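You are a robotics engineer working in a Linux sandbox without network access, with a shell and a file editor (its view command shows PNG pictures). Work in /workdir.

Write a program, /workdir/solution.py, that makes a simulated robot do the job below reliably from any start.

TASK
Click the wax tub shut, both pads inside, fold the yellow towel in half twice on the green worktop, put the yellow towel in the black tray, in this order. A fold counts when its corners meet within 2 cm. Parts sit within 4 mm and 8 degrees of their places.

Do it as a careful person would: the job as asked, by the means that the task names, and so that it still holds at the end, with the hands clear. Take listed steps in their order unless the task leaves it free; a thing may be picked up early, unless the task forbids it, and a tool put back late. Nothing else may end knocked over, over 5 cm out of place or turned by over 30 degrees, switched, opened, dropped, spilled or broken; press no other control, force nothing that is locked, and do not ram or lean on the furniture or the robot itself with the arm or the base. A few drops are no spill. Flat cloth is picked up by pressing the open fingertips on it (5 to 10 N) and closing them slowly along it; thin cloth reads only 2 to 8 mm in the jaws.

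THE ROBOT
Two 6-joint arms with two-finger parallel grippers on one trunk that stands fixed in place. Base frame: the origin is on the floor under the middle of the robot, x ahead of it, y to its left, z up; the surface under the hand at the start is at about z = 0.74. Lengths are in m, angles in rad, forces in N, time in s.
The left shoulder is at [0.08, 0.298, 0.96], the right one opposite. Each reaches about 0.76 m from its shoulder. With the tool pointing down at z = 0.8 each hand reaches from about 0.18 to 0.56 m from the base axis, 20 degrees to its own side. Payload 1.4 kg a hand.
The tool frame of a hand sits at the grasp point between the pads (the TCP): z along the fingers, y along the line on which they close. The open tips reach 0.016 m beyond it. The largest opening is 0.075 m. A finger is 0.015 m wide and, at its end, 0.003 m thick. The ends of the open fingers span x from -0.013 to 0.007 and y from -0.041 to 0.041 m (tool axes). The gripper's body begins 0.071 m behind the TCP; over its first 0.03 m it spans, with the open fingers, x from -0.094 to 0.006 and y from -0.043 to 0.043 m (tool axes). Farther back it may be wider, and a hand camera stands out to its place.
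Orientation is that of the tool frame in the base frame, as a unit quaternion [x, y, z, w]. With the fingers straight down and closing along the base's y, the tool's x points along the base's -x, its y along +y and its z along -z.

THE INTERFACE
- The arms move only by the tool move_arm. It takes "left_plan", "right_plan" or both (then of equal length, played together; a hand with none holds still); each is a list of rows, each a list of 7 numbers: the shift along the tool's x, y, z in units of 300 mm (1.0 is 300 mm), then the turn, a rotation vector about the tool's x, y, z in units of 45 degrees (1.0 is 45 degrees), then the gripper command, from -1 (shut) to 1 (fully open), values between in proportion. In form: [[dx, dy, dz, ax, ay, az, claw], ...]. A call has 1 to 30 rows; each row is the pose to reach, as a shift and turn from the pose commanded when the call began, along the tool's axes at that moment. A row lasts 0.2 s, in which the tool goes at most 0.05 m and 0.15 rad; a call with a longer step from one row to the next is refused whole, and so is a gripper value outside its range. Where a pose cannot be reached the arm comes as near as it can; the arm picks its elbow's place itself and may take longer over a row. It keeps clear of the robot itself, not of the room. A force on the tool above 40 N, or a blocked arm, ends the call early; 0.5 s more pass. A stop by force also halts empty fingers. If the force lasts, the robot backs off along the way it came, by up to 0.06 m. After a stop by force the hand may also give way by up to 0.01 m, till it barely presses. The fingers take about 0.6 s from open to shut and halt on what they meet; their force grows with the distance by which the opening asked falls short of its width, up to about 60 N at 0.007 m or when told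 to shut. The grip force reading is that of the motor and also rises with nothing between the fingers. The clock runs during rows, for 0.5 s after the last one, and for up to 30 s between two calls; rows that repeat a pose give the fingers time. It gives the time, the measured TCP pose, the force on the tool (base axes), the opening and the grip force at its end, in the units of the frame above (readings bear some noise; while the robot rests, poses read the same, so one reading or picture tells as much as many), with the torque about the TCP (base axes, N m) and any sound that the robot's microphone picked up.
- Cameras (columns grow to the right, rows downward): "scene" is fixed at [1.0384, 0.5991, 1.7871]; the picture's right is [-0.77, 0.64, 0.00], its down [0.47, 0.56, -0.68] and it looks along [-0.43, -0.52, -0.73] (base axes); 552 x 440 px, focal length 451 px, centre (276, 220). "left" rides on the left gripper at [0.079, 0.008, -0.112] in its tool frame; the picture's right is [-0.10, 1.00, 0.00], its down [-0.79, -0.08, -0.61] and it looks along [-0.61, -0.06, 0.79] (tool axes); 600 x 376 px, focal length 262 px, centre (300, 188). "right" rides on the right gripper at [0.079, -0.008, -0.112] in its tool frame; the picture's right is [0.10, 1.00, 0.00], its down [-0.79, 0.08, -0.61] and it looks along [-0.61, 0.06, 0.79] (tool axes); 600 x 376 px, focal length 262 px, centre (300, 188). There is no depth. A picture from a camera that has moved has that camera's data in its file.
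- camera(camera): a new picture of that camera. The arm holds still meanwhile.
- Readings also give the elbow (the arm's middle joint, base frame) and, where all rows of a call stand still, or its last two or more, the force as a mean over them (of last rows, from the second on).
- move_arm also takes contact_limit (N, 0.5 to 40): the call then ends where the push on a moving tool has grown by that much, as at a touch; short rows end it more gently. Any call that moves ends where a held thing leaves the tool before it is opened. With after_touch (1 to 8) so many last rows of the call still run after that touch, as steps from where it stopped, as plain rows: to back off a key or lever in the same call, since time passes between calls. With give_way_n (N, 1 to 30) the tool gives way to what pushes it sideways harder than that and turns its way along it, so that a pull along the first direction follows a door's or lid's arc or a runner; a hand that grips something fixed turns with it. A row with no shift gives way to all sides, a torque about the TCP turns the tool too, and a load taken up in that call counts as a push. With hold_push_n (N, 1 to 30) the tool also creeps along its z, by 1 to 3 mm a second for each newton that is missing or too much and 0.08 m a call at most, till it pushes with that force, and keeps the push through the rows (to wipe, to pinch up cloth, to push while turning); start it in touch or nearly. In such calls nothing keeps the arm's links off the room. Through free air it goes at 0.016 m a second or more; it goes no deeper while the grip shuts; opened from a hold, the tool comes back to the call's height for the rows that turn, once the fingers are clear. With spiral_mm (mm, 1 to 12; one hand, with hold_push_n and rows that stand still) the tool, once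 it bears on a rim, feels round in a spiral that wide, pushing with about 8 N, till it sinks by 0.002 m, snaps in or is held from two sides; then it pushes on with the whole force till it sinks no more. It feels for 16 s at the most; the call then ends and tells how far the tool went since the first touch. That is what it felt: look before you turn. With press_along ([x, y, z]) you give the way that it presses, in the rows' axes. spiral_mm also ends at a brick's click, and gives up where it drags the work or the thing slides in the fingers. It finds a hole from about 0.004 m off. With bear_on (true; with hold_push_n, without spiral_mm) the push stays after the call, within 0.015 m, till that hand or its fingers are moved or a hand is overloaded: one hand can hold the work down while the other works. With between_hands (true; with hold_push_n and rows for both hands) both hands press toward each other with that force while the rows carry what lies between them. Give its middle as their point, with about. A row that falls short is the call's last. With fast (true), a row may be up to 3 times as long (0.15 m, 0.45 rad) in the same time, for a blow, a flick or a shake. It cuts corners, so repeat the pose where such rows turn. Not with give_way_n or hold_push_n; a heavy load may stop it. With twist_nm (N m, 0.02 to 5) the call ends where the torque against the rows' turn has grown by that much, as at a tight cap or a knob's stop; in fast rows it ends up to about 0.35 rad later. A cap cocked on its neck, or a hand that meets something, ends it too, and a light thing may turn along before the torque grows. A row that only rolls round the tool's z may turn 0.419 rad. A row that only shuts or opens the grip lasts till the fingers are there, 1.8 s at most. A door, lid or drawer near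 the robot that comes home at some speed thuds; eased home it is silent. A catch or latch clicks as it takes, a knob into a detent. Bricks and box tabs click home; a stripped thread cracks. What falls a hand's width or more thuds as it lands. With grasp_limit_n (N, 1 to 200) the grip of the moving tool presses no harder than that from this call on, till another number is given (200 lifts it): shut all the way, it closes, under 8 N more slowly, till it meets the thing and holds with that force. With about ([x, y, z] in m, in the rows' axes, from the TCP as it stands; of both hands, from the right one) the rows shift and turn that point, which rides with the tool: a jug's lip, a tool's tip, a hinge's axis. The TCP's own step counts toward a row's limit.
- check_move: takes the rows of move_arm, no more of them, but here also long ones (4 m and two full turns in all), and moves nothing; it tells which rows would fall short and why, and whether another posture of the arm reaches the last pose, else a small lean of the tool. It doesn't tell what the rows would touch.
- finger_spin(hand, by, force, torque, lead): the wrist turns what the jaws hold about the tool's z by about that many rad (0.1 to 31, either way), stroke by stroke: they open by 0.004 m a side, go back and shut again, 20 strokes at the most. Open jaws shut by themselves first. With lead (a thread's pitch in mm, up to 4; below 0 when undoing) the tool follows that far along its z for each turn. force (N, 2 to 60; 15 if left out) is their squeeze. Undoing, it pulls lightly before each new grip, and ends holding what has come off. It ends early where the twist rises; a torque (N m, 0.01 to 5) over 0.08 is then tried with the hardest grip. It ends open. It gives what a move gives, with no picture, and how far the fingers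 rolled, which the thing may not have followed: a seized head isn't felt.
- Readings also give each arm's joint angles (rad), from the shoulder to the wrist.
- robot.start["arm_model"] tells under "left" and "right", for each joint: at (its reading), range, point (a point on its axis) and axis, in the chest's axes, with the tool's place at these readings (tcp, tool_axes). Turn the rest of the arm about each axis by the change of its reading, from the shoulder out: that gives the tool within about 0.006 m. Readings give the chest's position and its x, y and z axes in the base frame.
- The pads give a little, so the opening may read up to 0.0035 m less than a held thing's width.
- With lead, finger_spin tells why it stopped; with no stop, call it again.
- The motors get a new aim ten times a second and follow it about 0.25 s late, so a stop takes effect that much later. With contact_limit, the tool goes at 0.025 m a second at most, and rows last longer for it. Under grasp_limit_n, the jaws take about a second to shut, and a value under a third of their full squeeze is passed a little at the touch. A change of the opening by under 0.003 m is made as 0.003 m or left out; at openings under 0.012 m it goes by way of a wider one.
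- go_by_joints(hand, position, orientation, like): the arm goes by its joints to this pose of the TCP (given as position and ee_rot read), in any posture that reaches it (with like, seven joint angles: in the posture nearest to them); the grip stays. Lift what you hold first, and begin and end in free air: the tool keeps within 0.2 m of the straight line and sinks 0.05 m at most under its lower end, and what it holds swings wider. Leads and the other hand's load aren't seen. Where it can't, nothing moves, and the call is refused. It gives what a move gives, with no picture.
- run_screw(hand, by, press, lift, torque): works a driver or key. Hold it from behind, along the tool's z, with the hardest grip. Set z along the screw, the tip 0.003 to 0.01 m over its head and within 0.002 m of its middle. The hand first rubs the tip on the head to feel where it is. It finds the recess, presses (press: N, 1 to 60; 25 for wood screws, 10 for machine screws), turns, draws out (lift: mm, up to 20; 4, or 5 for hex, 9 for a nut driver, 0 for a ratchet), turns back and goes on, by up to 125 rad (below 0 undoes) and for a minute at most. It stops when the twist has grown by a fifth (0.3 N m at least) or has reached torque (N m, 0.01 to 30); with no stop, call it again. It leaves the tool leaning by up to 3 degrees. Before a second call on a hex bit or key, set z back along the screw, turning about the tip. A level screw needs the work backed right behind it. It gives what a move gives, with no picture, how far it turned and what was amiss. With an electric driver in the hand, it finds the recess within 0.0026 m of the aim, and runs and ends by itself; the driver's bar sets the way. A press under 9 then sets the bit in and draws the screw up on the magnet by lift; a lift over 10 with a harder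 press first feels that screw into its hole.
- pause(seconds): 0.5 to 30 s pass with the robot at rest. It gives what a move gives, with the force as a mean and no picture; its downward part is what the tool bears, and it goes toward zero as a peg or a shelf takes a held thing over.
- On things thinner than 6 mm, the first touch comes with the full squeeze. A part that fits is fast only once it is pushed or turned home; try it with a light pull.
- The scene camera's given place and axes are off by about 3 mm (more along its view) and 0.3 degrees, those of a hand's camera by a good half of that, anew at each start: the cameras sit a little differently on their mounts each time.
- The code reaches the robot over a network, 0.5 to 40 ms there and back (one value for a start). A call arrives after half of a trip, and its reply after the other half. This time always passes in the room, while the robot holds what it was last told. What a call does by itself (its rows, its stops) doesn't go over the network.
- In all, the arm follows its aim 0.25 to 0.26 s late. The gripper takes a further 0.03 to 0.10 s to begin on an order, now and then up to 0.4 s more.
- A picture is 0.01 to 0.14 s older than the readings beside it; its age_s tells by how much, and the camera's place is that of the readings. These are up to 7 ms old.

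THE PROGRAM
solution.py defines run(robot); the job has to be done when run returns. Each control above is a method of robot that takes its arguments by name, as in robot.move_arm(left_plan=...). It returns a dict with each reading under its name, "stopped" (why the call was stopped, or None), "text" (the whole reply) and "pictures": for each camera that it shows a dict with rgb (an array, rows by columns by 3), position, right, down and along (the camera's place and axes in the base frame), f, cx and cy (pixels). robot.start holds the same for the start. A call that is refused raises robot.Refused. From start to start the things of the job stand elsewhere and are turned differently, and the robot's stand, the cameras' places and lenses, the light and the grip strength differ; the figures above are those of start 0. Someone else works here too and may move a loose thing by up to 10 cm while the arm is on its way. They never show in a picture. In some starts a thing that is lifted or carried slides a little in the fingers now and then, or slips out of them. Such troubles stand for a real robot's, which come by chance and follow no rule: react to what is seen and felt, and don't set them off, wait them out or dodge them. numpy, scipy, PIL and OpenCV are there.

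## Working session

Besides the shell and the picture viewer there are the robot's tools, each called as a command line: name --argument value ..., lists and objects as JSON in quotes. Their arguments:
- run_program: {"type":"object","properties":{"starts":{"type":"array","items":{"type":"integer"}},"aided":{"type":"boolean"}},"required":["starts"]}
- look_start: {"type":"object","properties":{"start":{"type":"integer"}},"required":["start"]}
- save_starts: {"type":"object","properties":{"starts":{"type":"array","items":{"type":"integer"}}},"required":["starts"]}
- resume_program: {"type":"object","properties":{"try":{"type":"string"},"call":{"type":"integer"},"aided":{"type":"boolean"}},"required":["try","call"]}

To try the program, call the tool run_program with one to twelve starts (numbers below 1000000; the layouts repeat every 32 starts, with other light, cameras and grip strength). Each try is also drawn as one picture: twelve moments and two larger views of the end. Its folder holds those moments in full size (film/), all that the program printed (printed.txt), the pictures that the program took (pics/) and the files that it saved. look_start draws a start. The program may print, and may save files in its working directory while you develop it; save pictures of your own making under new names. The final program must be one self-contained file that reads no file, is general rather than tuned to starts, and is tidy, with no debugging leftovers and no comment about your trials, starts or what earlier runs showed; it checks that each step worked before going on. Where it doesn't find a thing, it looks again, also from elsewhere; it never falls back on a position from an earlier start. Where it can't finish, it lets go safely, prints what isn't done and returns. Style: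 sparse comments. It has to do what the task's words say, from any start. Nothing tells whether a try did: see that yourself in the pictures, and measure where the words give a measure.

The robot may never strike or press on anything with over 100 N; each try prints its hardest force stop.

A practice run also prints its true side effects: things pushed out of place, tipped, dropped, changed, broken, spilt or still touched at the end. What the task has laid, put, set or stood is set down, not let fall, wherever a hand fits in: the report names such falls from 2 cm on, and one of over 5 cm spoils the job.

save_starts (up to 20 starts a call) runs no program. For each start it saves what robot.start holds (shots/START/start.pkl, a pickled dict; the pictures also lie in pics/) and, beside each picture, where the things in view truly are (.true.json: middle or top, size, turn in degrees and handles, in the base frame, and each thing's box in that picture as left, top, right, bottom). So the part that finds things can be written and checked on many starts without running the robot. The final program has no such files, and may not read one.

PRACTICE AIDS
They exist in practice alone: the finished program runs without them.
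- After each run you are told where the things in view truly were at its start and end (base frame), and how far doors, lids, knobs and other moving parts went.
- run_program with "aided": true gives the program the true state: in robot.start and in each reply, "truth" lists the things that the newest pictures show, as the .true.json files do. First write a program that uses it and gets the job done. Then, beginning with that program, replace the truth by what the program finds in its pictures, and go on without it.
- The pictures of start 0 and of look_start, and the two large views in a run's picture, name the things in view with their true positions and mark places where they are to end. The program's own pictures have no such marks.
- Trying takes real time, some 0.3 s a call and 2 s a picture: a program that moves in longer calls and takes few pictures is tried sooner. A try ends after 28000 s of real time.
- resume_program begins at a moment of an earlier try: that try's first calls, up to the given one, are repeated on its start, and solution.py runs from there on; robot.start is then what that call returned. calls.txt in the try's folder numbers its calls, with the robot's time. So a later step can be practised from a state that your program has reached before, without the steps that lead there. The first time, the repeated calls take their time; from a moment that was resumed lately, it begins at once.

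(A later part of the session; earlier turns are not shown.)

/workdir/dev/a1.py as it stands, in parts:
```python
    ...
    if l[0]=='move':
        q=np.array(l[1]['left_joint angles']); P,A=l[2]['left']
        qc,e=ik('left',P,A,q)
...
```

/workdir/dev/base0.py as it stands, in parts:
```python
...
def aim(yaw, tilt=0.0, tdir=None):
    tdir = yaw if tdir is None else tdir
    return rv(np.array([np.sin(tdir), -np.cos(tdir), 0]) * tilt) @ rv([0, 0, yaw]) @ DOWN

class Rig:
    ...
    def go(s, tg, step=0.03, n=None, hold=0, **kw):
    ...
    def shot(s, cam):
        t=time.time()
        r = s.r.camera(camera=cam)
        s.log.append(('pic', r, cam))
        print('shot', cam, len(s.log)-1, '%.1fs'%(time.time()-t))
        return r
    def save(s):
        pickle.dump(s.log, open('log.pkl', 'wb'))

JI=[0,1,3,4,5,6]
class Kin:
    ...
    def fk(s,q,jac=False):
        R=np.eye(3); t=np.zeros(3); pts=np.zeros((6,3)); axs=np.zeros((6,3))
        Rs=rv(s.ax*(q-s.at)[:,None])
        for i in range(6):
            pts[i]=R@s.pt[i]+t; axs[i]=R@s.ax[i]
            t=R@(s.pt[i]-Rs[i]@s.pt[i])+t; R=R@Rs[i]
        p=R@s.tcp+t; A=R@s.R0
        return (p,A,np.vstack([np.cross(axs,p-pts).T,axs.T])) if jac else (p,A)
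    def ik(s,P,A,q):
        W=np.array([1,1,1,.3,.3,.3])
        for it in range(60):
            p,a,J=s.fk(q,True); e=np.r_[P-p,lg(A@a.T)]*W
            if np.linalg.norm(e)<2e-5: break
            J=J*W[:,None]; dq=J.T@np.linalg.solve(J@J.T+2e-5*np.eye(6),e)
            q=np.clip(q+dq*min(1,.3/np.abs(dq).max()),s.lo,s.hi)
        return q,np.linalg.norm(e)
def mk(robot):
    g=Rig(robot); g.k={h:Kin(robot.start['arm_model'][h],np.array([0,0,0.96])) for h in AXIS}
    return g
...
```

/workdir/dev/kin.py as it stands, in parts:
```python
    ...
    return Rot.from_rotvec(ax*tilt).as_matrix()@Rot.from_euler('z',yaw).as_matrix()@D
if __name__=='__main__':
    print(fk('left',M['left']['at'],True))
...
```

View /workdir/dev/v.png

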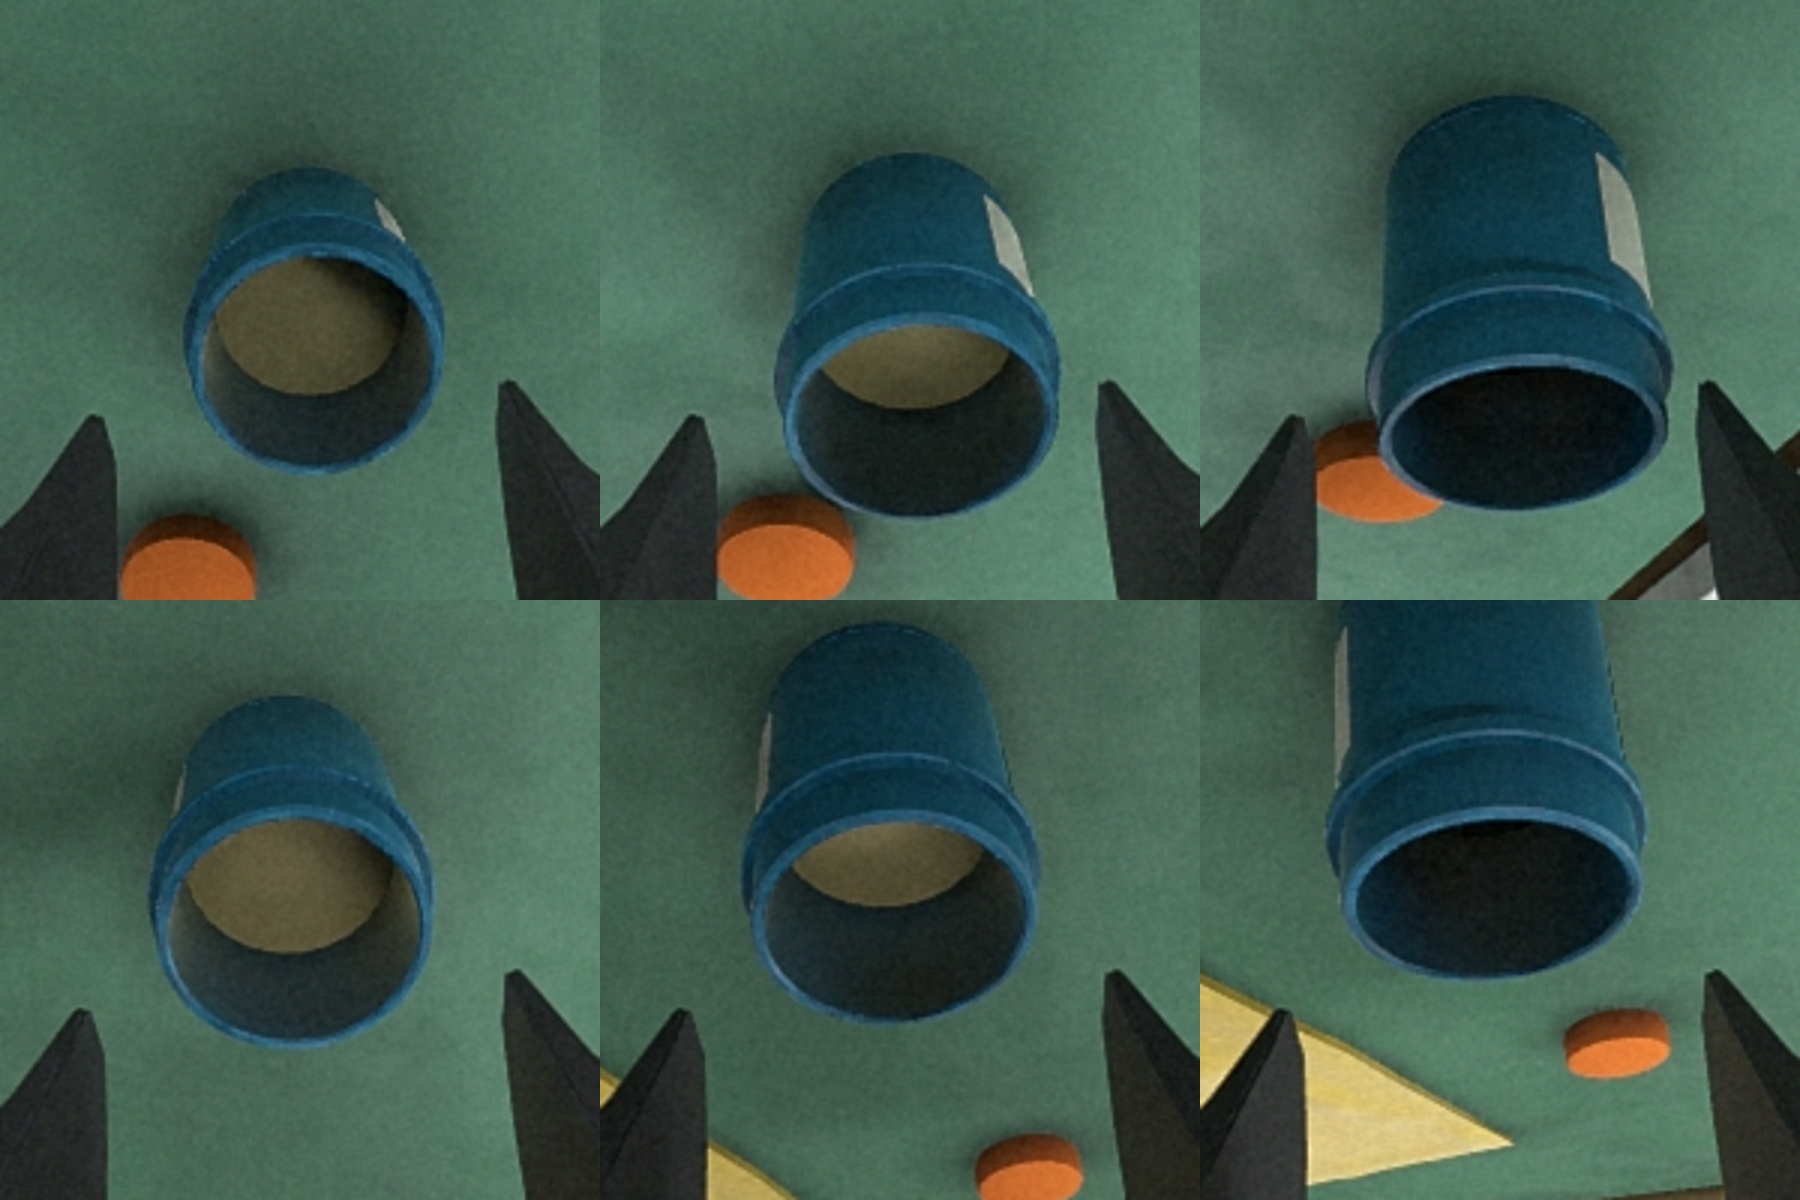

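```bash
cd /workdir; cat > dev/a4.py <<'E'
import pickle,numpy as np,json,cv2,sys
np.set_printoptions(precision=2,suppress=True,linewidth=220)
def proj(c,P):
    d=np.atleast_2d(P)-c['position']; z=d@c['along']
    return np.c_[c['cx']+c['f']*(d@c['right'])/z,c['cy']+c['f']*(d@c['down'])/z]
rows={}
for s in range(32):
    st=pickle.load(open(f'shots/{s}/start.pkl','rb')); T=json.load(open(f'shots/{s}/pics/000_scene.true.json'))['things']
    c=st['pictures']['scene']; f=np.log(cv2.GaussianBlur(c['rgb'].astype(np.float32),(0,0),1)+8)
    F=np.dstack([f[...,0]-f[...,1],f[...,2]-f[...,1],f[...,1]])
    def at(P):
        u=proj(c,P).round().astype(int); u=u[(u[:,0]>0)&(u[:,0]<552)&(u[:,1]>0)&(u[:,1]<440)]
        return np.median(F[u[:,1],u[:,0]],0)
    top=[t for t in T if t['name']=='green worktop'][0]['top']
    g=at(np.array([[top[0]+x,top[1]+y,.74] for x in np.linspace(-.3,.3,20) for y in np.linspace(-.55,.55,30)]))
    rows.setdefault('green',[]).append(g)
    for t in T:
        if t['name']=='green worktop' or t['name']=='red tray': continue
        P=np.array(t.get('centre',t.get('top')))
        if 'foot_top_z' in t: P[2]=t['foot_top_z'][1]
        if t['name']=='wax tub':
            d=c['position']-P; d[2]=0; P=P+d/np.linalg.norm(d)*.027-[0,0,.008]
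        rows.setdefault(t['name'],[]).append(at(P)-g)
for k,v in rows.items():
    v=np.array(v); print(k,np.percentile(v,[0,10,50,90,100],axis=0).T.tolist().__repr__()[:0], *np.percentile(v,[0,10,50,90,100],axis=0).T)
E
python3 dev/a4.py
```

```text
green  [-0.4  -0.36 -0.3  -0.2  -0.15] [-0.32 -0.27 -0.21 -0.14 -0.11] [4.55 4.66 4.87 4.95 5.06]
wax tub  [-0.74 -0.66 -0.52  0.04  0.34] [-0.05  0.23  0.35  0.39  0.39] [-0.69 -0.61 -0.42 -0.16  0.07]
wax pad  [0.74 0.84 0.92 0.96 0.97] [-0.6  -0.59 -0.57 -0.48 -0.36] [-0.16 -0.09 -0.02  0.06  0.09]
tub lid  [0.17 0.27 0.3  0.33 0.33] [0.14 0.17 0.18 0.21 0.25] [0.48 0.53 0.61 0.68 0.74]
yellow towel  [0.41 0.42 0.44 0.48 0.49] [-1.06 -1.04 -0.73 -0.41 -0.34] [0.13 0.31 0.35 0.42 0.45]
black tray  [0.24 0.26 0.28 0.3  0.33] [0.16 0.19 0.21 0.23 0.25] [-1.25 -1.21 -1.15 -1.08 -0.99]
```

```bash
cd /workdir; cat > dev/vis0.py <<'E'
import numpy as np, cv2
from scipy.ndimage import map_coordinates
from scipy.optimize import least_squares
from scipy.spatial.transform import Rotation as Rot
def rv(v): return Rot.from_rotvec(v).as_matrix()
def lg(R): return Rot.from_matrix(R).as_rotvec()
UP=np.array([0,0,1.0])
SHAPE={'pad':[(0.023,0.0,0.016)],'lid':[(0.030,0.0,0.015)],'tub':[(0.027,0.0,0.064),(0.029,0.049,0.051)]}
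def chroma(rgb):
    f=np.log(np.maximum(rgb,0)+8.0)
    return np.stack([f[...,0]-f[...,1],f[...,2]-f[...,1],f[...,1]],-1)
def is_colour(kind,F):
    u,v,w=F[...,0],F[...,1],F[...,2]
    if kind=='green': return (np.abs(u)<0.15)&(np.abs(v)<0.13)
    if kind=='pad': return (u>0.62)&(v<0.05)
    if kind=='towel': return (u>0.25)&(u<0.62)&(v<-0.2)&(w>-0.6)
    if kind=='lid': return (u>0.14)&(u<0.5)&(v>0.03)&(v<0.35)&(w>-0.25)
    if kind=='tub': return (v-u>0.42)&(v>0.15)
    if kind=='tray': return (u>0.1)&(v>0.06)&(w<-0.7)
class View:
    def __init__(s,pic):
        s.rgb=pic['rgb'].astype(np.float32); s.f=pic['f']; s.c=np.array([pic['cx'],pic['cy']])-0.5
        s.p=np.array(pic['position'],float); s.R=Rot.from_matrix(np.c_[pic['right'],pic['down'],pic['along']]).as_matrix()
        F=chroma(cv2.GaussianBlur(s.rgb,(0,0),1.0))
        g=F[(F[...,0]<-0.08)&(F[...,1]<-0.05)&(F[...,2]>3.9)]
        s.green=np.median(g,0); s.F=F-s.green
    def px(s,P,cam=None):
        p,R=cam or (s.p,s.R); d=(np.asarray(P)-p)@R
        return s.c+s.f*d[...,:2]/d[...,2:]
    def sample(s,uv):
        return cv2.remap(s.rgb,uv[...,0].astype(np.float32),uv[...,1].astype(np.float32),cv2.INTER_LINEAR,borderMode=cv2.BORDER_REPLICATE)
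def outline(view,shape,foot,axis,cam=None,n=72):
    """points of the silhouette in the solid's own terms: (r, z, angle from the camera's side)"""
    p=(cam or (view.p,view.R))[0]
    e1=p-foot; e1=e1-axis*(e1@axis); dist=np.linalg.norm(e1)
    a=np.linspace(-np.pi,np.pi,n,endpoint=False); parts=[]
    for r,z0,z1 in shape:
        c=[np.c_[r+0*a,z+0*a,a] for z in (z0,z1)]
        if dist>r*1.02:
            t=np.arccos(r/dist); z=np.linspace(z0,z1,int((z1-z0)/0.002)+2)[1:-1]
            c+=[np.c_[r+0*z,z,sg*t+0*z] for sg in (-1,1)]
        parts.append(np.vstack(c))
    uv=[view.px(solid(c,foot,axis,p),cam) for c in parts]
    hulls=[cv2.convexHull(u.astype(np.float32)) for u in uv]
    out=[];nr=[]
    for i,(c,u) in enumerate(zip(parts,uv)):
        H=hulls[i][:,0].astype(float); E=np.roll(H,-1,0)-H; N=np.c_[E[:,1],-E[:,0]]/np.maximum(np.linalg.norm(E,axis=1),1e-9)[:,None]
        N*=np.sign(((H-H.mean(0))*N).sum(1))[:,None]
        D=u@N.T-(H*N).sum(1); keep=D.max(1)>-0.05
        W=np.exp((D-D.max(1,keepdims=True))/0.02)@N
        for j,o in enumerate(hulls):
            if j!=i: keep&=np.array([cv2.pointPolygonTest(o,tuple(x),True)<-0.5 for x in u])
        out.append(c[keep]); nr.append((W/np.linalg.norm(W,axis=1)[:,None])[keep])
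    return np.vstack(out),np.vstack(nr)
def solid(c,foot,axis,p):
    e1=p-foot; e1=e1-axis*(e1@axis); e1/=np.linalg.norm(e1); e2=np.cross(axis,e1)
    return foot+c[:,1:2]*axis+c[:,:1]*(np.cos(c[:,2:])*e1+np.sin(c[:,2:])*e2)
def edges(view,kind,uv,nr,reach):
    t=np.arange(-reach-3,reach+3.01,0.5)
    tg=np.c_[-nr[:,1],nr[:,0]]
    P=sum(view.sample(uv[:,None]+t[None,:,None]*nr[:,None]+k*tg[:,None]) for k in (-1,0,1))/3
    m=np.arange(6,len(t)-6)
    ci=(P[:,m-3]+P[:,m-4]+P[:,m-5])/3; co=(P[:,m+3]+P[:,m+4]+P[:,m+5])/3
    Fi,Fo=chroma(ci)-view.green,chroma(co)-view.green
    ok=is_colour(kind,Fi)&is_colour('green',Fo)
    if kind=='tub': ok|=is_colour('lid',Fi)&is_colour('green',Fo)
    d=co-ci; L=np.linalg.norm(d,axis=2)+1e-6; d/=L[...,None]
    g=((P[:,m+1]-P[:,m-1])*d).sum(2)*ok
    k=g.argmax(1); i=np.arange(len(uv)); good=g[i,k]>2
    s=((P[i[:,None],m[k][:,None]+np.arange(-4,5)]-ci[i,k][:,None])*d[i,k][:,None]).sum(2)/L[i,k][:,None]
    off=t[m[k]]+0.5*(4.5-np.clip(s,0,1).sum(1))
    e=uv+off[:,None]*nr; h,w=view.rgb.shape[:2]
    good&=(e[:,0]>3)&(e[:,0]<w-4)&(e[:,1]>3)&(e[:,1]<h-4)
    return e,good
E
cat > dev/a5.py <<'E'
import pickle,sys; sys.path.insert(0,'dev')
from vis0 import *
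np.set_printoptions(precision=1,suppress=True,linewidth=220)
KN={'wax tub':'tub','wax pad':'pad','tub lid':'lid'}
def pnp(v,objs,x0):
    x=x0.copy()
    cam=lambda x:(v.p+x[:3],rv(x[3:])@v.R)
    for reach in (14,8,4,3,2):
        D=[]
        for k,f in objs:
            if (f-v.p)@v.R[:,2]<0.05: continue
            c,n=outline(v,SHAPE[k],f,UP,cam(x)); P=solid(c,f,UP,cam(x)[0])
            e,g=edges(v,k,v.px(P,cam(x)),n,reach)
            if g.sum()>10: D.append((P[g],e[g],n[g]))
        if not D: return x,0,9
        P,e,n=[np.vstack(z) for z in zip(*D)]
        res=lambda x:np.r_[((v.px(P,cam(x))-e)*n).sum(1),x[:3]/0.02]
        x=least_squares(res,x,loss='soft_l1',f_scale=reach/8,x_scale=0.01).x
    return x,len(D),np.median(np.abs(res(x)))
if __name__=='__main__':
  for s in (2,23):
    L=pickle.load(open(f'runs/004_start{s}/log.pkl','rb'))
    import json; T=json.load(open(f'shots/{s}/pics/000_scene.true.json'))['things']
    objs=[(KN[t['name']],np.r_[t['centre'][:2],0.74]) for t in T if t['name'] in KN]
    for i,l in enumerate(L):
        if l[0]!='pic': continue
        v=View(l[1]['pictures']['left']); x,n,r=pnp(v,objs,np.zeros(6))
        m=L[i-1][1]; p=np.array(m['left_position']); A=Rot.from_quat(m['left_ee_rot']).as_matrix()
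        tcp=v.p+x[:3]+rv(x[3:])@(p-v.p)
        print(i,n,'%.2f'%r,'tcp',p*1000,'err',(tcp-p)*1000,'rot',np.degrees(x[3:]),'in tool',A.T@(tcp-p)*1000,np.degrees(A.T@x[3:]))
E
python3 dev/a5.py
```

```text
2 3 0.38 tcp [393.5 281.2 902.7] err [-0.7  3.1  7.7] rot [1.6 3.7 1.9] in tool [ 0.7  3.1 -7.7] [-1.6  3.7 -2. ]
4 4 0.28 tcp [442.5 202.5 884. ] err [-2.3  5.4  3.5] rot [2.2 3.2 2.4] in tool [ 3.   4.7 -4. ] [-1.7  3.6 -2.2]
6 2 0.59 tcp [354.1 199.4 917.4] err [ 77.3 -37.2   1.4] rot [17.5 29.  -0.7] in tool [-85.7   4.9  -1.3] [-1.3 33.9  0.5]
8 2 0.28 tcp [491.1 348.4 902.3] err [-18.7 -13.4  -8.8] rot [ 3.3 -2.   2.6] in tool [ 22.4 -10.2   1.5] [-3.6 -2.5 -1.5]
10 3 0.50 tcp [382.  352.6 854.6] err [-1.2 -0.1  4.6] rot [1.5 3.6 2.2] in tool [ 1.1 -0.5 -4.6] [-0.2  3.9 -2.2]
12 3 0.20 tcp [419.  221.8 863.1] err [0.  4.9 7. ] rot [0.9 3.  1.8] in tool [-2.5  4.2 -7. ] [-2.3  2.2 -1.9]
14 2 0.37 tcp [499.1 247.6 892. ] err [-15.3  -7.1 -17.1] rot [ 3.5 -1.7  2.8] in tool [21.5 -7.1  7.7] [-4.4 -1.7 -0.8]
16 4 0.32 tcp [404.7 277.6 950.8] err [4.  5.  9.7] rot [1.  3.8 1.4] in tool [ -2.6   5.1 -10.1] [-0.8  3.8 -1.5]
20 4 0.57 tcp [419.4 278.1 874.3] err [-2.   1.2  2.7] rot [1.1 3.8 2. ] in tool [ 1.6  1.2 -3. ] [-1.3  3.8 -1.8]
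23 4 0.54 tcp [417.2 278.8 874. ] err [-1.8  2.   3.6] rot [1.1 3.9 2. ] in tool [ 1.3  2.1 -3.8] [-1.4  3.9 -1.8]
26 4 0.51 tcp [417.4 278.7 876.3] err [-1.5  3.2  4. ] rot [1.  3.9 2.1] in tool [ 1.   3.3 -4.1] [-1.3  3.9 -1.9]
29 4 0.46 tcp [417.3 279.8 876.5] err [-1.3  2.8  4.3] rot [1.3 3.8 2.2] in tool [ 0.7  3.  -4.3] [-1.7  3.8 -1.9]
32 4 0.49 tcp [418.5 280.  877.9] err [-1.4  2.7  3.7] rot [1.3 3.9 2.2] in tool [ 0.9  2.9 -3.8] [-1.6  3.9 -1.9]
35 4 0.47 tcp [421.8 279.8 877.8] err [-1.7  2.3  3.1] rot [1.4 3.9 2.3] in tool [ 1.2  2.4 -3.2] [-1.7  4.  -1.9]
38 4 0.52 tcp [420.8 279.7 875.4] err [-1.9  1.   2.9] rot [1.3 4.  2. ] in tool [ 1.4  1.1 -3.2] [-1.7  4.  -1.8]
41 4 0.50 tcp [419.7 280.  874.4] err [-2.   1.4  2.7] rot [1.3 4.  2. ] in tool [ 1.6  1.5 -2.9] [-1.6  4.1 -1.8]
44 4 0.56 tcp [419.9 278.8 875.9] err [-2.4  0.7  2.4] rot [1.3 3.9 1.9] in tool [ 2.   0.7 -2.7] [-1.5  3.9 -1.7]
47 4 0.54 tcp [419.7 279.4 877.6] err [-2.6  1.1  1.7] rot [1.1 3.9 2. ] in tool [ 2.3  1.  -2.1] [-1.5  3.9 -1.8]
50 4 0.54 tcp [419.3 280.6 880.2] err [-3.4  0.7  1.6] rot [1.2 3.7 2. ] in tool [ 3.1  0.6 -2.2] [-1.5  3.7 -1.8]
53 4 0.51 tcp [419.  280.3 881.2] err [-3.2  0.5  1.3] rot [1.2 3.8 2. ] in tool [ 2.9  0.4 -2. ] [-1.5  3.8 -1.9]
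56 4 0.52 tcp [418.8 280.5 880.8] err [-3.1  0.3  1.7] rot [1.1 3.8 2. ] in tool [ 2.7  0.2 -2.3] [-1.5  3.7 -1.9]
59 4 0.53 tcp [417.5 280.5 880.5] err [-2.8  2.   2.7] rot [1.  3.7 2.1] in tool [ 2.3  1.9 -3.2] [-1.3  3.7 -1.9]
62 4 0.55 tcp [416.7 280.7 881.1] err [-2.4  2.3  3. ] rot [1.1 3.8 2.2] in tool [ 1.8  2.2 -3.4] [-1.5  3.8 -2. ]
65 4 0.48 tcp [416.7 281.3 881.8] err [-1.8  2.6  3.3] rot [1.1 4.  2.3] in tool [ 1.1  2.6 -3.5] [-1.5  4.  -2.1]
67 4 0.41 tcp [423.4 426.3 861.5] err [ 0.3 -5.4  4.2] rot [0.2 3.4 1.8] in tool [ 1.5 -5.2 -4.2] [-1.3  3.1 -1.8]
69 4 0.48 tcp [428.2 427.7 839.1] err [-0.7 -5.7  4.1] rot [0.  3.5 1.9] in tool [ 2.5 -5.1 -4.2] [-1.2  3.3 -1.8]
71 4 0.58 tcp [423.  425.3 823.7] err [-2.4 -6.2 -0.7] rot [-0.4  3.4  2.3] in tool [ 4.4 -5.  -0.4] [-1.2  3.4 -2.1]
73 4 0.55 tcp [423.5 425.6 819.1] err [-2.4 -6.5 -5.5] rot [-1.1  3.2  2.4] in tool [ 6.5 -5.3  2.8] [-1.2  3.4 -2.2]
75 4 0.49 tcp [394.5 415.9 842.9] err [-0.2 -5.1  5. ] rot [0.3 3.3 1.9] in tool [ 1.8 -4.8 -5. ] [-1.4  3.1 -1.9]
2 2 0.31 tcp [393.1 284.4 899.7] err [-16.5  -3.5 -16.2] rot [  3.8 -11.5  -1.1] in tool [16.3 -3.7 16.3] [ -3.8 -11.5   1. ]
4 1 0.22 tcp [441.5 205.6 883.3] err [-11.1  -6.5  -0.1] rot [ 2.2 -8.6 -1. ] in tool [ 9.1 -9.  -1.4] [-4.  -7.8  1.7]
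6 1 0.64 tcp [356.  199.7 916.6] err [-23.6  15.9   2. ] rot [ 19.4   2.8 -30. ] in tool [28.4  2.4 -2. ] [-15.6  11.9  30. ]
8 1 0.11 tcp [493.4 347.1 901.9] err [ 52.7 -36.9   8.7] rot [ 12.4   5.2 -28.6] in tool [-46.3 -45.    6.9] [-3.   3.1 31.3]
10 3 0.53 tcp [382.3 351.7 856.1] err [ 2.4 -0.   0.3] rot [ 3.2 -4.1 -0.6] in tool [-2.3  0.8 -0.3] [-4.3 -2.8  0.6]
12 4 0.51 tcp [418.1 222.4 862.7] err [ 2.6 -0.3 -1.8] rot [ 1.9 -4.8 -0.7] in tool [-2.1 -1.6  1.8] [ 0.7 -5.1  0.7]
14 0 9.00 tcp [500.  248.3 892.4] err [ 87.    4.  -55.6] rot [ 1.3 30.6 -1. ] in tool [-49.8   3.5  90.5] [-0.7 30.6  1.6]
16 3 0.44 tcp [397.3 278.2 953. ] err [49.  15.3 20.1] rot [-2.6  8.  -2. ] in tool [-45.1  15.4 -27.6] [2.2 8.  2.5]
20 2 0.33 tcp [419.4 278.1 875.5] err [-13.2  -4.4  -9.1] rot [  3.5 -11.2  -1. ] in tool [14.4 -4.4  6.9] [ -3.3 -11.2   1.4]
23 2 0.35 tcp [416.7 278.1 875.7] err [-12.8  -3.9  -9.4] rot [  3.5 -11.1  -0.9] in tool [14.  -3.9  7.5] [ -3.3 -11.1   1.3]
26 2 0.36 tcp [417.4 279.7 877.1] err [-12.8  -3.1  -8.8] rot [  3.4 -11.   -0.9] in tool [13.9 -3.   6.8] [ -3.  -11.1   1.1]
29 2 0.35 tcp [417.9 278.6 876.4] err [-13.9  -3.1  -9.4] rot [  3.3 -11.3  -1.1] in tool [15.  -3.   7.4] [ -2.9 -11.4   1.1]
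32 2 0.32 tcp [418.1 278.6 876.5] err [-13.1  -3.8  -9.4] rot [  3.5 -11.2  -0.8] in tool [14.3 -3.8  7.6] [ -3.2 -11.3   0.9]
35 2 0.34 tcp [420.1 279.6 876.1] err [-13.3  -4.   -8.3] rot [  3.4 -11.1  -1.1] in tool [14.4 -3.9  6.3] [ -3.  -11.2   1.2]
38 2 0.47 tcp [420.7 278.8 875.2] err [85.9 17.  31.6] rot [-6.  27.5 -0.7] in tool [-89.6  16.7 -18.6] [ 5.9 27.6  0.3]
41 2 0.38 tcp [419.7 278.8 874.9] err [-12.8  -5.2  -9. ] rot [  3.7 -11.1  -1. ] in tool [14.  -5.3  6.9] [ -3.5 -11.1   1.5]
44 2 0.36 tcp [419.8 279.2 877.3] err [-13.3  -5.2  -8.8] rot [  3.7 -11.1  -1. ] in tool [14.5 -5.3  6.4] [ -3.5 -11.1   1.7]
47 2 0.35 tcp [419.6 278.9 878.9] err [-13.8  -4.7  -8.3] rot [  3.6 -11.2  -1.1] in tool [15.  -4.8  5.7] [ -3.5 -11.2   1.8]
50 2 0.35 tcp [419.  280.1 880.7] err [-12.9  -5.9  -8.1] rot [  3.9 -11.   -0.7] in tool [14.2 -6.   5.5] [ -3.8 -10.9   1.7]
53 2 0.35 tcp [419.  280.6 881.7] err [-13.1  -5.9  -8.1] rot [  4.  -11.   -0.7] in tool [14.4 -6.   5.4] [ -3.9 -10.9   1.8]
56 2 0.37 tcp [419.3 280.8 881.7] err [-13.1  -5.8  -8.1] rot [  3.9 -11.   -0.7] in tool [14.4 -5.9  5.5] [ -3.9 -10.9   1.8]
59 2 0.38 tcp [418.2 279.9 881.6] err [-13.2  -4.5  -8.3] rot [  3.7 -11.1  -0.6] in tool [14.6 -4.6  5.6] [ -3.7 -11.    1.6]
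62 2 0.32 tcp [417.8 280.4 881.7] err [-13.3  -4.   -8.2] rot [  3.6 -11.   -0.7] in tool [14.6 -4.1  5.4] [ -3.5 -11.    1.6]
65 2 0.34 tcp [417.3 281.  881.1] err [-13.4  -3.8  -8.9] rot [  3.7 -11.1  -0.7] in tool [14.7 -3.8  6.4] [ -3.5 -11.1   1.4]
67 4 0.47 tcp [307.3 268.4 858. ] err [ 3.8 -1.6  1.1] rot [ 1.5 -4.5 -0.6] in tool [-3.9 -1.2 -1.1] [-2.  -4.3  0.6]
69 4 0.45 tcp [307.3 268.3 834.9] err [ 3.5 -1.4  0.6] rot [ 1.6 -4.7 -0.6] in tool [-3.6 -1.  -0.5] [-2.1 -4.5  0.6]
71 4 0.54 tcp [304.2 268.8 828.8] err [ 3.7 -1.6  5.6] rot [ 1.6 -4.6 -0.2] in tool [-5.1 -1.2 -4.5] [-2.  -4.4  0.7]
73 4 0.60 tcp [305.2 268.2 824.3] err [ 2.8 -1.2 11.1] rot [ 1.3 -4.5  0.3] in tool [-7.9 -0.9 -8.3] [-1.8 -4.3  0.7]
75 4 0.44 tcp [271.6 274.3 839.5] err [ 3.3 -1.4  1.8] rot [ 1.3 -4.6 -1. ] in tool [-3.4 -1.  -1.8] [-1.8 -4.4  1. ]
```

```bash
cd /workdir; cat > dev/a6.py <<'E'
import pickle,sys,json; sys.path.insert(0,'dev')
from vis0 import *
from base0 import Kin,JI
np.set_printoptions(precision=2,suppress=True,linewidth=220)
KN={'wax tub':'tub','wax pad':'pad','tub lid':'lid'}
for s,init in ((2,[-1.4,3.6,-1.9]),(23,[-2,-4.4,.7])):
    L=pickle.load(open(f'runs/004_start{s}/log.pkl','rb')); st=pickle.load(open(f'shots/{s}/start.pkl','rb'))
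    K=Kin(st['arm_model']['left'],np.array([0,0,.96]))
    T=json.load(open(f'shots/{s}/pics/000_scene.true.json'))['things']
    objs=[(KN[t['name']],np.r_[t['centre'][:2],0.74]) for t in T if t['name'] in KN]
    V=[]
    for i,l in enumerate(L):
        if l[0]!='pic' or (20<i<66 and i not in (29,53)): continue
        v=View(l[1]['pictures']['left']); m=L[i-1][1]; p=np.array(m['left_position']); A=Rot.from_quat(m['left_ee_rot']).as_matrix()
        q=K.ik(p,A,np.array(m['left_joint angles'])[JI])[0]
        v.tp,v.tA,v.q=p,A,q; v.p0,v.A0=K.fk(q); V.append(v)
        W=A@rv(np.radians(init))@A.T; v.cam=(p+W@(v.p-p),W@v.R)
    # x: dq6, campos3, camrot3, base3, shape: pad r, lid r, tub r, flange r, flange z, pp2
    def cam(v,x):
        p,A=K.fk(v.q+x[:6]); W=A@v.A0.T
        return p+W@(v.p-v.p0)+A@x[6:9]+x[12:15], W@v.R@rv(x[9:12])
    x=np.zeros(21+8)
    for it,reach in enumerate((10,6,3,2,2)):
        D=[]
        for v in V:
            cm=v.cam if it==0 else cam(v,x)
            for j,(k,f) in enumerate(objs):
                if (f-v.p)@v.R[:,2]<0.08: continue
                c,n=outline(v,SHAPE[k],f,UP,cm)
                def mod(c,k,x):
                    c=c.copy(); fl=c[:,0]>0.028
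                    if k=='tub': c[fl,0]+=x[18]; c[fl,1]+=x[19]; c[~fl,0]+=x[17]
                    else: c[:,0]+=x[15 if k=='pad' else 16]
                    return c
                P=solid(mod(c,k,x),f,UP,cm[0]); e,g=edges(v,k,v.px(P,cm),n,reach)
                if g.sum()>10: D.append((v,k,f,c[g],e[g],n[g],j))
        def parts(x):
            cs={id(v):cam(v,x) for v in V}
            return [((v.px(solid(mod(c,k,x),f+np.r_[x[21+2*j:23+2*j],0],UP,cs[id(v)][0]),cs[id(v)])-e)*n).sum(1)+x[20] for v,k,f,c,e,n,j in D]
        sig=np.r_[[.1]*6,[.001]*3,[.002]*3,[float(sys.argv[1])]*3,[.002]*5,1,[.0001]*8]
        res=lambda x:np.r_[np.concatenate(parts(x)),x/sig]
        x=least_squares(res,x,loss='soft_l1',f_scale=reach/8,x_scale=sig).x
    print(s,'dq',np.degrees(x[:6]),'cam',x[6:9]*1000,np.degrees(x[9:12]),'base',x[12:15]*1000,'shape',x[15:20]*1000,x[20],x[21:]*1000,'med',np.median(np.abs(res(x))))
    R=parts(x)
    print(np.array([np.median(np.abs(np.concatenate([r for r,d in zip(R,D) if d[0] is v]))) for v in V]))
    print({k:np.median(np.abs(np.concatenate([r for r,d in zip(R,D) if d[1]==k]))) for k in SHAPE})
    if s==23:
        ims=[]
        for v in V[-5:-1]:
            im=cv2.resize(v.rgb.astype(np.uint8),None,fx=3,fy=3,interpolation=cv2.INTER_CUBIC)
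            for vv,k,f,c,e,n,j in D:
                if vv is v:
                    for u in e: cv2.circle(im,tuple(((u+.5)*3-.5).round().astype(int)),1,(255,0,0),-1)
                    cm=cam(v,x)
                    for u in v.px(solid(mod(c,k,x),f,UP,cm[0]),cm): cv2.circle(im,tuple(((u+.5)*3-.5).round().astype(int)),1,(255,255,0),-1)
            ims.append(im[:600,660:1110])
        cv2.imwrite('dev/v.png',np.hstack(ims)[...,::-1])
E
python3 dev/a6.py 0.00001; python3 dev/a6.py 0.01
```

```text
2 dq [ 0.43  3.25 -3.65  4.76  2.08  3.02] cam [  9.6   -0.84 -12.06] [-0.88 -0.47 -0.01] base [ 0.  0. -0.] shape [-2.   -1.29 -1.21 -4.28  0.14] -0.14182880540092224 [-0.21  0.07 -0.52  0.12 -1.07 -1.84 -3.59 -1.92] med 0.7570967622808376
[0.53 0.93 0.43 1.48 0.5  0.38 0.69 1.37 1.   0.65 1.17 1.11 1.06 0.35 0.58 0.91]
{'pad': np.float64(0.7532005106293955), 'lid': np.float64(0.68175226393168), 'tub': np.float64(0.8402019943085439)}
23 dq [-0.63 -1.4   1.66 -4.66  2.63 -1.06] cam [ -2.95 -12.67   1.36] [-0.24 -0.03 -0.01] base [-0.  0.  0.] shape [-0.14  4.04 -1.11 -1.5   0.87] -1.0413083929838416 [ 3.3  -0.05  6.74  0.92  6.22  0.    0.01 -0.01] med 0.5427963390275325
2 dq [ 0.86  1.28 -0.43  3.81  1.63  2.94] cam [ 7.41  0.93 -5.34] [-1.23 -0.3  -0.03] base [18.78  4.34 -0.51] shape [0.6  0.56 0.56 1.02 1.2 ] -1.215667910863865 [ 0.    0.06  0.   -0.25 -0.34  0.28  0.03 -0.06] med 0.5714051560591433
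[0.74 1.09 0.51 0.63 0.48 0.55 0.31 0.67 0.94 0.72 0.94 0.25 0.51 0.54 0.52 0.35]
{'pad': np.float64(0.5625327673926186), 'lid': np.float64(0.5616334333957642), 'tub': np.float64(0.5965909448063388)}
23 dq [ 0.01  0.65  0.39 -4.75  1.98 -0.34] cam [ 1.81 -0.42  2.53] [-0.66  0.02  0.37] base [-13.23  -5.98   9.53] shape [0.44 0.62 0.85 1.17 0.04] -1.0722418132586045 [-0.27 -0.68  1.53 -0.02  0.35  0.34 -0.19  0.02] med 0.3657338774743156
[0.69 0.54 0.17 0.74 0.38 0.44 1.11 0.49 0.39 0.26 0.6  0.25 0.31 0.22 0.3  0.51]
{'pad': np.float64(0.3642264651608156), 'lid': np.float64(0.28976213729461064), 'tub': np.float64(0.388498106148075)}Traceback (most recent call last):
  File "/workdir/dev/a6.py", line 45, in <module>
    print(np.array([np.median(np.abs(np.concatenate([r for r,d in zip(R,D) if d[0] is v]))) for v in V]))
                                     ~~~~~~~~~~~~~~^^^^^^^^^^^^^^^^^^^^^^^^^^^^^^^^^^^^^^
ValueError: need at least one array to concatenate
```

View /workdir/dev/v.png

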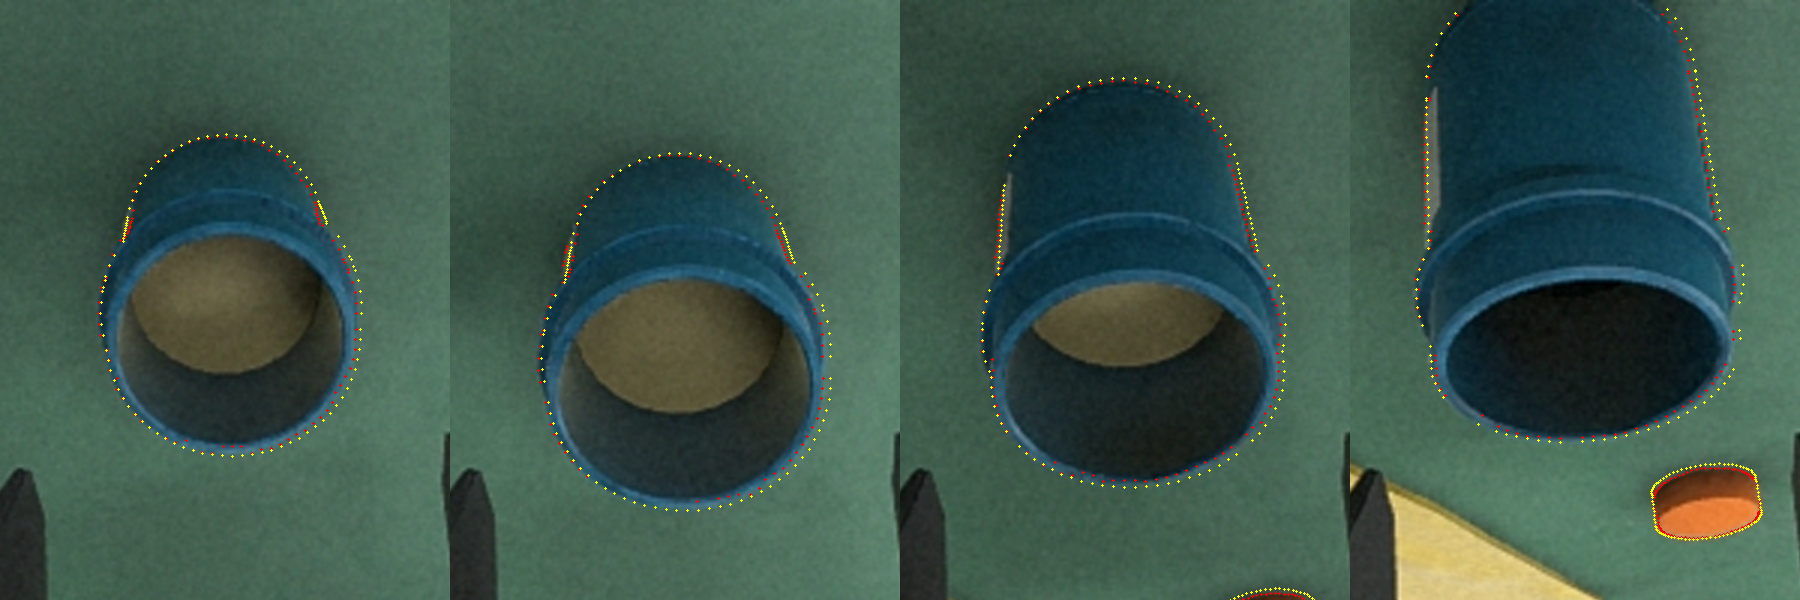

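```bash
cd /workdir; cat > dev/a7.py <<'E'
import pickle,sys; sys.path.insert(0,'dev')
from base0 import *
for s in (2,23):
    L=pickle.load(open(f'runs/004_start{s}/log.pkl','rb')); st=pickle.load(open(f'shots/{s}/start.pkl','rb'))
    K=Kin(st['arm_model']['left'],np.array([0,0,.96]))
    X=[];Y=[];D=[];TT=[]
    for l in L:
        if l[0]!='move' or 'left_mean force' not in l[1]: continue
        m=l[1]; p=np.array(m['left_position']); A=Rot.from_quat(m['left_ee_rot']).as_matrix()
        q=K.ik(p,A,np.array(m['left_joint angles'])[JI])[0]; qc=K.ik(*l[2]['left'],q)[0]
        J=K.fk(q,True)[2]; dq=q-qc
        X.append(np.linalg.inv(J.T)*dq); Y.append(np.r_[m['left_contact_force'],m['left_ft_torque']]); D.append(dq); TT.append(J.T@Y[-1])
    X=np.array(X);Y=np.array(Y);D=np.array(D);TT=np.array(TT)
    k=np.linalg.lstsq(X[:,:3].reshape(-1,6),Y[:,:3].ravel(),rcond=None)[0]
    print(k,(X@k-Y).std(0),Y.std(0))
    for j in range(6): print(j,np.polyfit(D[:,j],TT[:,j],1),np.corrcoef(D[:,j],TT[:,j])[0,1],TT[:,j].std())
E
python3 dev/a7.py
cat > dev/e3.py <<'E'
def towel(r):
    t=[t for t in r['truth'] if 'towel' in t['name']]
    if t: print('TOWEL',t[0]['own_corners'],t[0]['top_z']); return np.array(t[0]['own_corners'])
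def run(robot):
    g = mk(robot)
    C = towel(robot.start)
    ey=C[0]-C[1]; ey[2]=0; ey/=np.linalg.norm(ey); ex=np.cross(ey,[0,0,1]); yaw=np.arctan2(ex[1],ex[0])
    w=0.04; cl=w/0.075*2-1
    G={'left':C[0]+0.018*ex-0.028*ey,'right':C[1]+0.018*ex+0.028*ey}
    A=aim(yaw)
    def both(dx,z,c,dy=0,A=A,**kw):
        return g.go({h:(np.r_[(G[h]+dx*ex+dy*ey*(1 if h=='left' else -1))[:2],z],A,c) for h in G},**kw)
    def shots():
        g.shot('left'); g.shot('right'); towel(g.shot('scene'))
    both(0,0.85,cl); both(0,0.78,cl,hold=2); shots()
    for z in (0.76,0.75,0.74,0.73,0.725): both(0,z,cl,hold=3)
    shots()
    both(0,0.725,-1,n=12,hold=3); shots()
    both(0,0.80,-1,step=0.015,hold=2); shots()
    both(-0.08,0.86,-1,dy=0.015,step=0.02,hold=2); shots()
    both(-0.11,0.88,-1,dy=0.015,step=0.02,hold=2); shots()
    both(0.0,0.92,-1,dy=0.015,step=0.02,hold=2); shots()
    B=aim(yaw,np.radians(15))
    both(0.12,0.86,-1,dy=0.015,A=B,step=0.02,hold=2); shots()
    both(0.17,0.80,-1,dy=0.015,A=B,step=0.02,hold=2); shots()
    both(0.185,0.765,-1,dy=0.015,A=B,step=0.01,hold=2); shots()
    both(0.185,0.765,cl,dy=0.015,A=B,n=5,hold=2); shots()
    both(0.185,0.86,cl,dy=0.015,A=B,step=0.02,hold=2); shots()
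    g.save()
E
cat dev/base0.py dev/e3.py > solution.py
```

```text
[ 24.651   22.3547  19.9968   3.9113 -28.5014   8.4416] [0.955  0.4505 0.4982 0.197  0.8301 0.0314] [3.4903 0.8451 0.7463 0.0291 0.0407 0.0316]
0 [22.1585  0.0113] 0.5622550800276022 0.20817984852906093
1 [-18.5572   0.1112] -0.8251920373964946 0.4486826631991811
2 [69.0711 -0.1054] 0.9477168165813241 1.2092373094115185
3 [-44.147    0.0769] -0.6811816319359478 0.8259539924609518
4 [-2.9765 -0.0031] -0.24383470545466376 0.09275988983267619
5 [ 5.406  -0.0037] 0.7743777805122192 0.05609369740162387
[15.7453 22.4631 21.9401  0.9517  4.9282 -2.1817] [0.9159 0.4097 0.5218 0.1237 0.7786 0.0481] [3.4137 0.6074 0.7553 0.0311 0.031  0.0277]
0 [11.6769 -0.0247] 0.42552217629479694 0.1498014286136541
1 [-20.91     0.1274] -0.8330007393078497 0.45702296633000866
2 [71.6415 -0.1125] 0.9515845474002801 1.1963823332448047
3 [-50.5775   0.1051] -0.6584152742508382 0.8155541461462119
4 [-1.4158  0.0098] -0.15576615184808063 0.07372002903876632
5 [ 3.5954 -0.0117] 0.5358482966452972 0.05367386050048548
```

run_program --starts '[2]' --aided true

```text
start 2: the program ran to its end; ended at 31 s after 53 calls; force stops 0; side effects: none; picture: runs/005_start2/film.png
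truly, at the start (base frame, m): wax tub middle [0.426, 0.425, 0.772], turned 135.0 degrees; wax pad middle [0.539, 0.415, 0.748], turned 43.0 degrees; wax pad middle [0.638, 0.208, 0.748], turned -52.0 degrees; tub lid middle [0.418, 0.275, 0.747], turned 55.0 degrees; yellow towel middle [0.516, -0.048, 0.744], its own corners [[0.322, 0.102, 0.744], [0.357, -0.24, 0.743], [0.712, -0.206, 0.745], [0.673, 0.147, 0.744]], 98% lying open; green worktop top [0.602, -0.05, 0.74], turned -90.0 degrees; black tray top [0.46, -0.4, 0.744], turned -90.0 degrees
truly, at the end (base frame, m): wax tub middle [0.426, 0.425, 0.772], turned 135.0 degrees; wax pad middle [0.539, 0.415, 0.748], turned 43.0 degrees; wax pad middle [0.638, 0.208, 0.748], turned -52.0 degrees; tub lid middle [0.418, 0.275, 0.747], turned 55.0 degrees; yellow towel middle [0.497, -0.061, 0.747], its own corners [[0.495, 0.109, 0.756], [0.533, -0.233, 0.753], [0.528, -0.239, 0.743], [0.499, 0.117, 0.743]], 51% lying open; green worktop top [0.602, -0.05, 0.74], turned -90.0 degrees; black tray top [0.46, -0.4, 0.744], turned -90.0 degrees; black tray middle [0.46, -0.4, 0.76], turned -90.0 degrees
.6s
  20.8 right cmd [ 0.3736 -0.2252  0.92  ] err [ 0.117 15.135 33.8  ] rot [ 1.6 -1.3 -0.3] F [-3.8, 2.3, -2.1] w 0.0038 49.8 None [] 4.6s
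shot left 30 0.6s
shot right 31 0.5s
shot scene 32 0.5s
TOWEL [[0.325, 0.091, 0.936], [0.35, -0.22, 0.923], [0.529, -0.238, 0.745], [0.499, 0.117, 0.744]] 0.951
  23.2 left cmd [0.4606 0.1031 0.86  ] err [ -2.5065 -15.117   36.8   ] rot [-5.2  0.1 -0.5] F [-4.2, 0.3, -1.4] w 0.0046 14.7 None [] 5.7s
  23.2 right cmd [ 0.493 -0.213  0.86 ] err [-6.0595 15.4181 36.4   ] rot [1.4 0.3 0.4] F [-5.5, 0.5, -1.8] w 0.0038 50.2 None [] 5.7s
shot left 34 0.5s
shot right 35 0.5s
shot scene 36 0.5s
TOWEL [[0.437, 0.101, 0.872], [0.47, -0.208, 0.861], [0.529, -0.238, 0.745], [0.499, 0.117, 0.744]] 0.898
  25.0 left cmd [0.5103 0.1082 0.8   ] err [ -1.2467 -16.3073  38.6   ] rot [-4.6 -0.3 -0.4] F [-5.0, 0.5, 0.5] w 0.0046 14.4 None [] 4.8s
  25.0 right cmd [ 0.5427 -0.2079  0.8   ] err [-3.6997 14.9277 37.8   ] rot [0.9 0.1 0.2] F [-6.4, -0.1, -0.2] w 0.0038 50.2 None [] 4.8s
shot left 38 0.5s
shot right 39 0.4s
shot scene 40 0.5s
TOWEL [[0.488, 0.105, 0.814], [0.522, -0.204, 0.802], [0.529, -0.238, 0.745], [0.499, 0.117, 0.744]] 0.839
  26.7 left cmd [0.5253 0.1097 0.765 ] err [ -0.3687 -18.3345  39.3   ] rot [-4.5 -0.4 -0.5] F [-5.3, 0.6, 0.8] w 0.0046 15.0 None [] 4.7s
  26.7 right cmd [ 0.5576 -0.2064  0.765 ] err [-2.8217 12.5006 39.7   ] rot [0.8 0.1 0.2] F [-8.0, 0.8, 1.5] w 0.0038 50.1 None [] 4.7s
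shot left 42 0.6s
shot right 43 0.4s
shot scene 44 0.5s
TOWEL [[0.503, 0.104, 0.78], [0.538, -0.205, 0.769], [0.529, -0.238, 0.745], [0.499, 0.117, 0.744]] 0.806
  29.1 left cmd [0.5253 0.1097 0.765 ] err [  3.8313 -11.0345  38.9   ] rot [-3.4 -0.8  0.1] F [-6.8, 2.7, -0.3] w 0.0399 0.1 None [] 2.9s
  29.1 right cmd [ 0.5576 -0.2064  0.765 ] err [ 2.2783  4.5006 41.2   ] rot [ 0.1 -0.9 -0.2] F [-2.8, 0.0, 0.2] w 0.0397 0.0 None [] 2.9s
shot left 46 0.5s
shot right 47 0.3s
shot scene 48 0.3s
TOWEL [[0.495, 0.109, 0.756], [0.533, -0.233, 0.753], [0.528, -0.239, 0.743], [0.499, 0.117, 0.743]] 0.759
  31.2 left cmd [0.5253 0.1097 0.86  ] err [-1.6687 -5.8345 14.4   ] rot [-2.4  1.4  0.1] F [-1.9, -0.6, -2.0] w 0.0399 0.1 None [] 0.9s
  31.2 right cmd [ 0.5576 -0.2064  0.86  ] err [ 3.2783  4.5006 23.1   ] rot [-0.2  0.3 -0.2] F [-2.6, 0.1, -2.1] w 0.0397 0.2 None [] 0.9s
shot left 50 0.4s
shot right 51 0.3s
shot scene 52 0.4s
TOWEL [[0.495, 0.109, 0.756], [0.533, -0.233, 0.753], [0.528, -0.239, 0.743], [0.499, 0.117, 0.743]] 0.759
```

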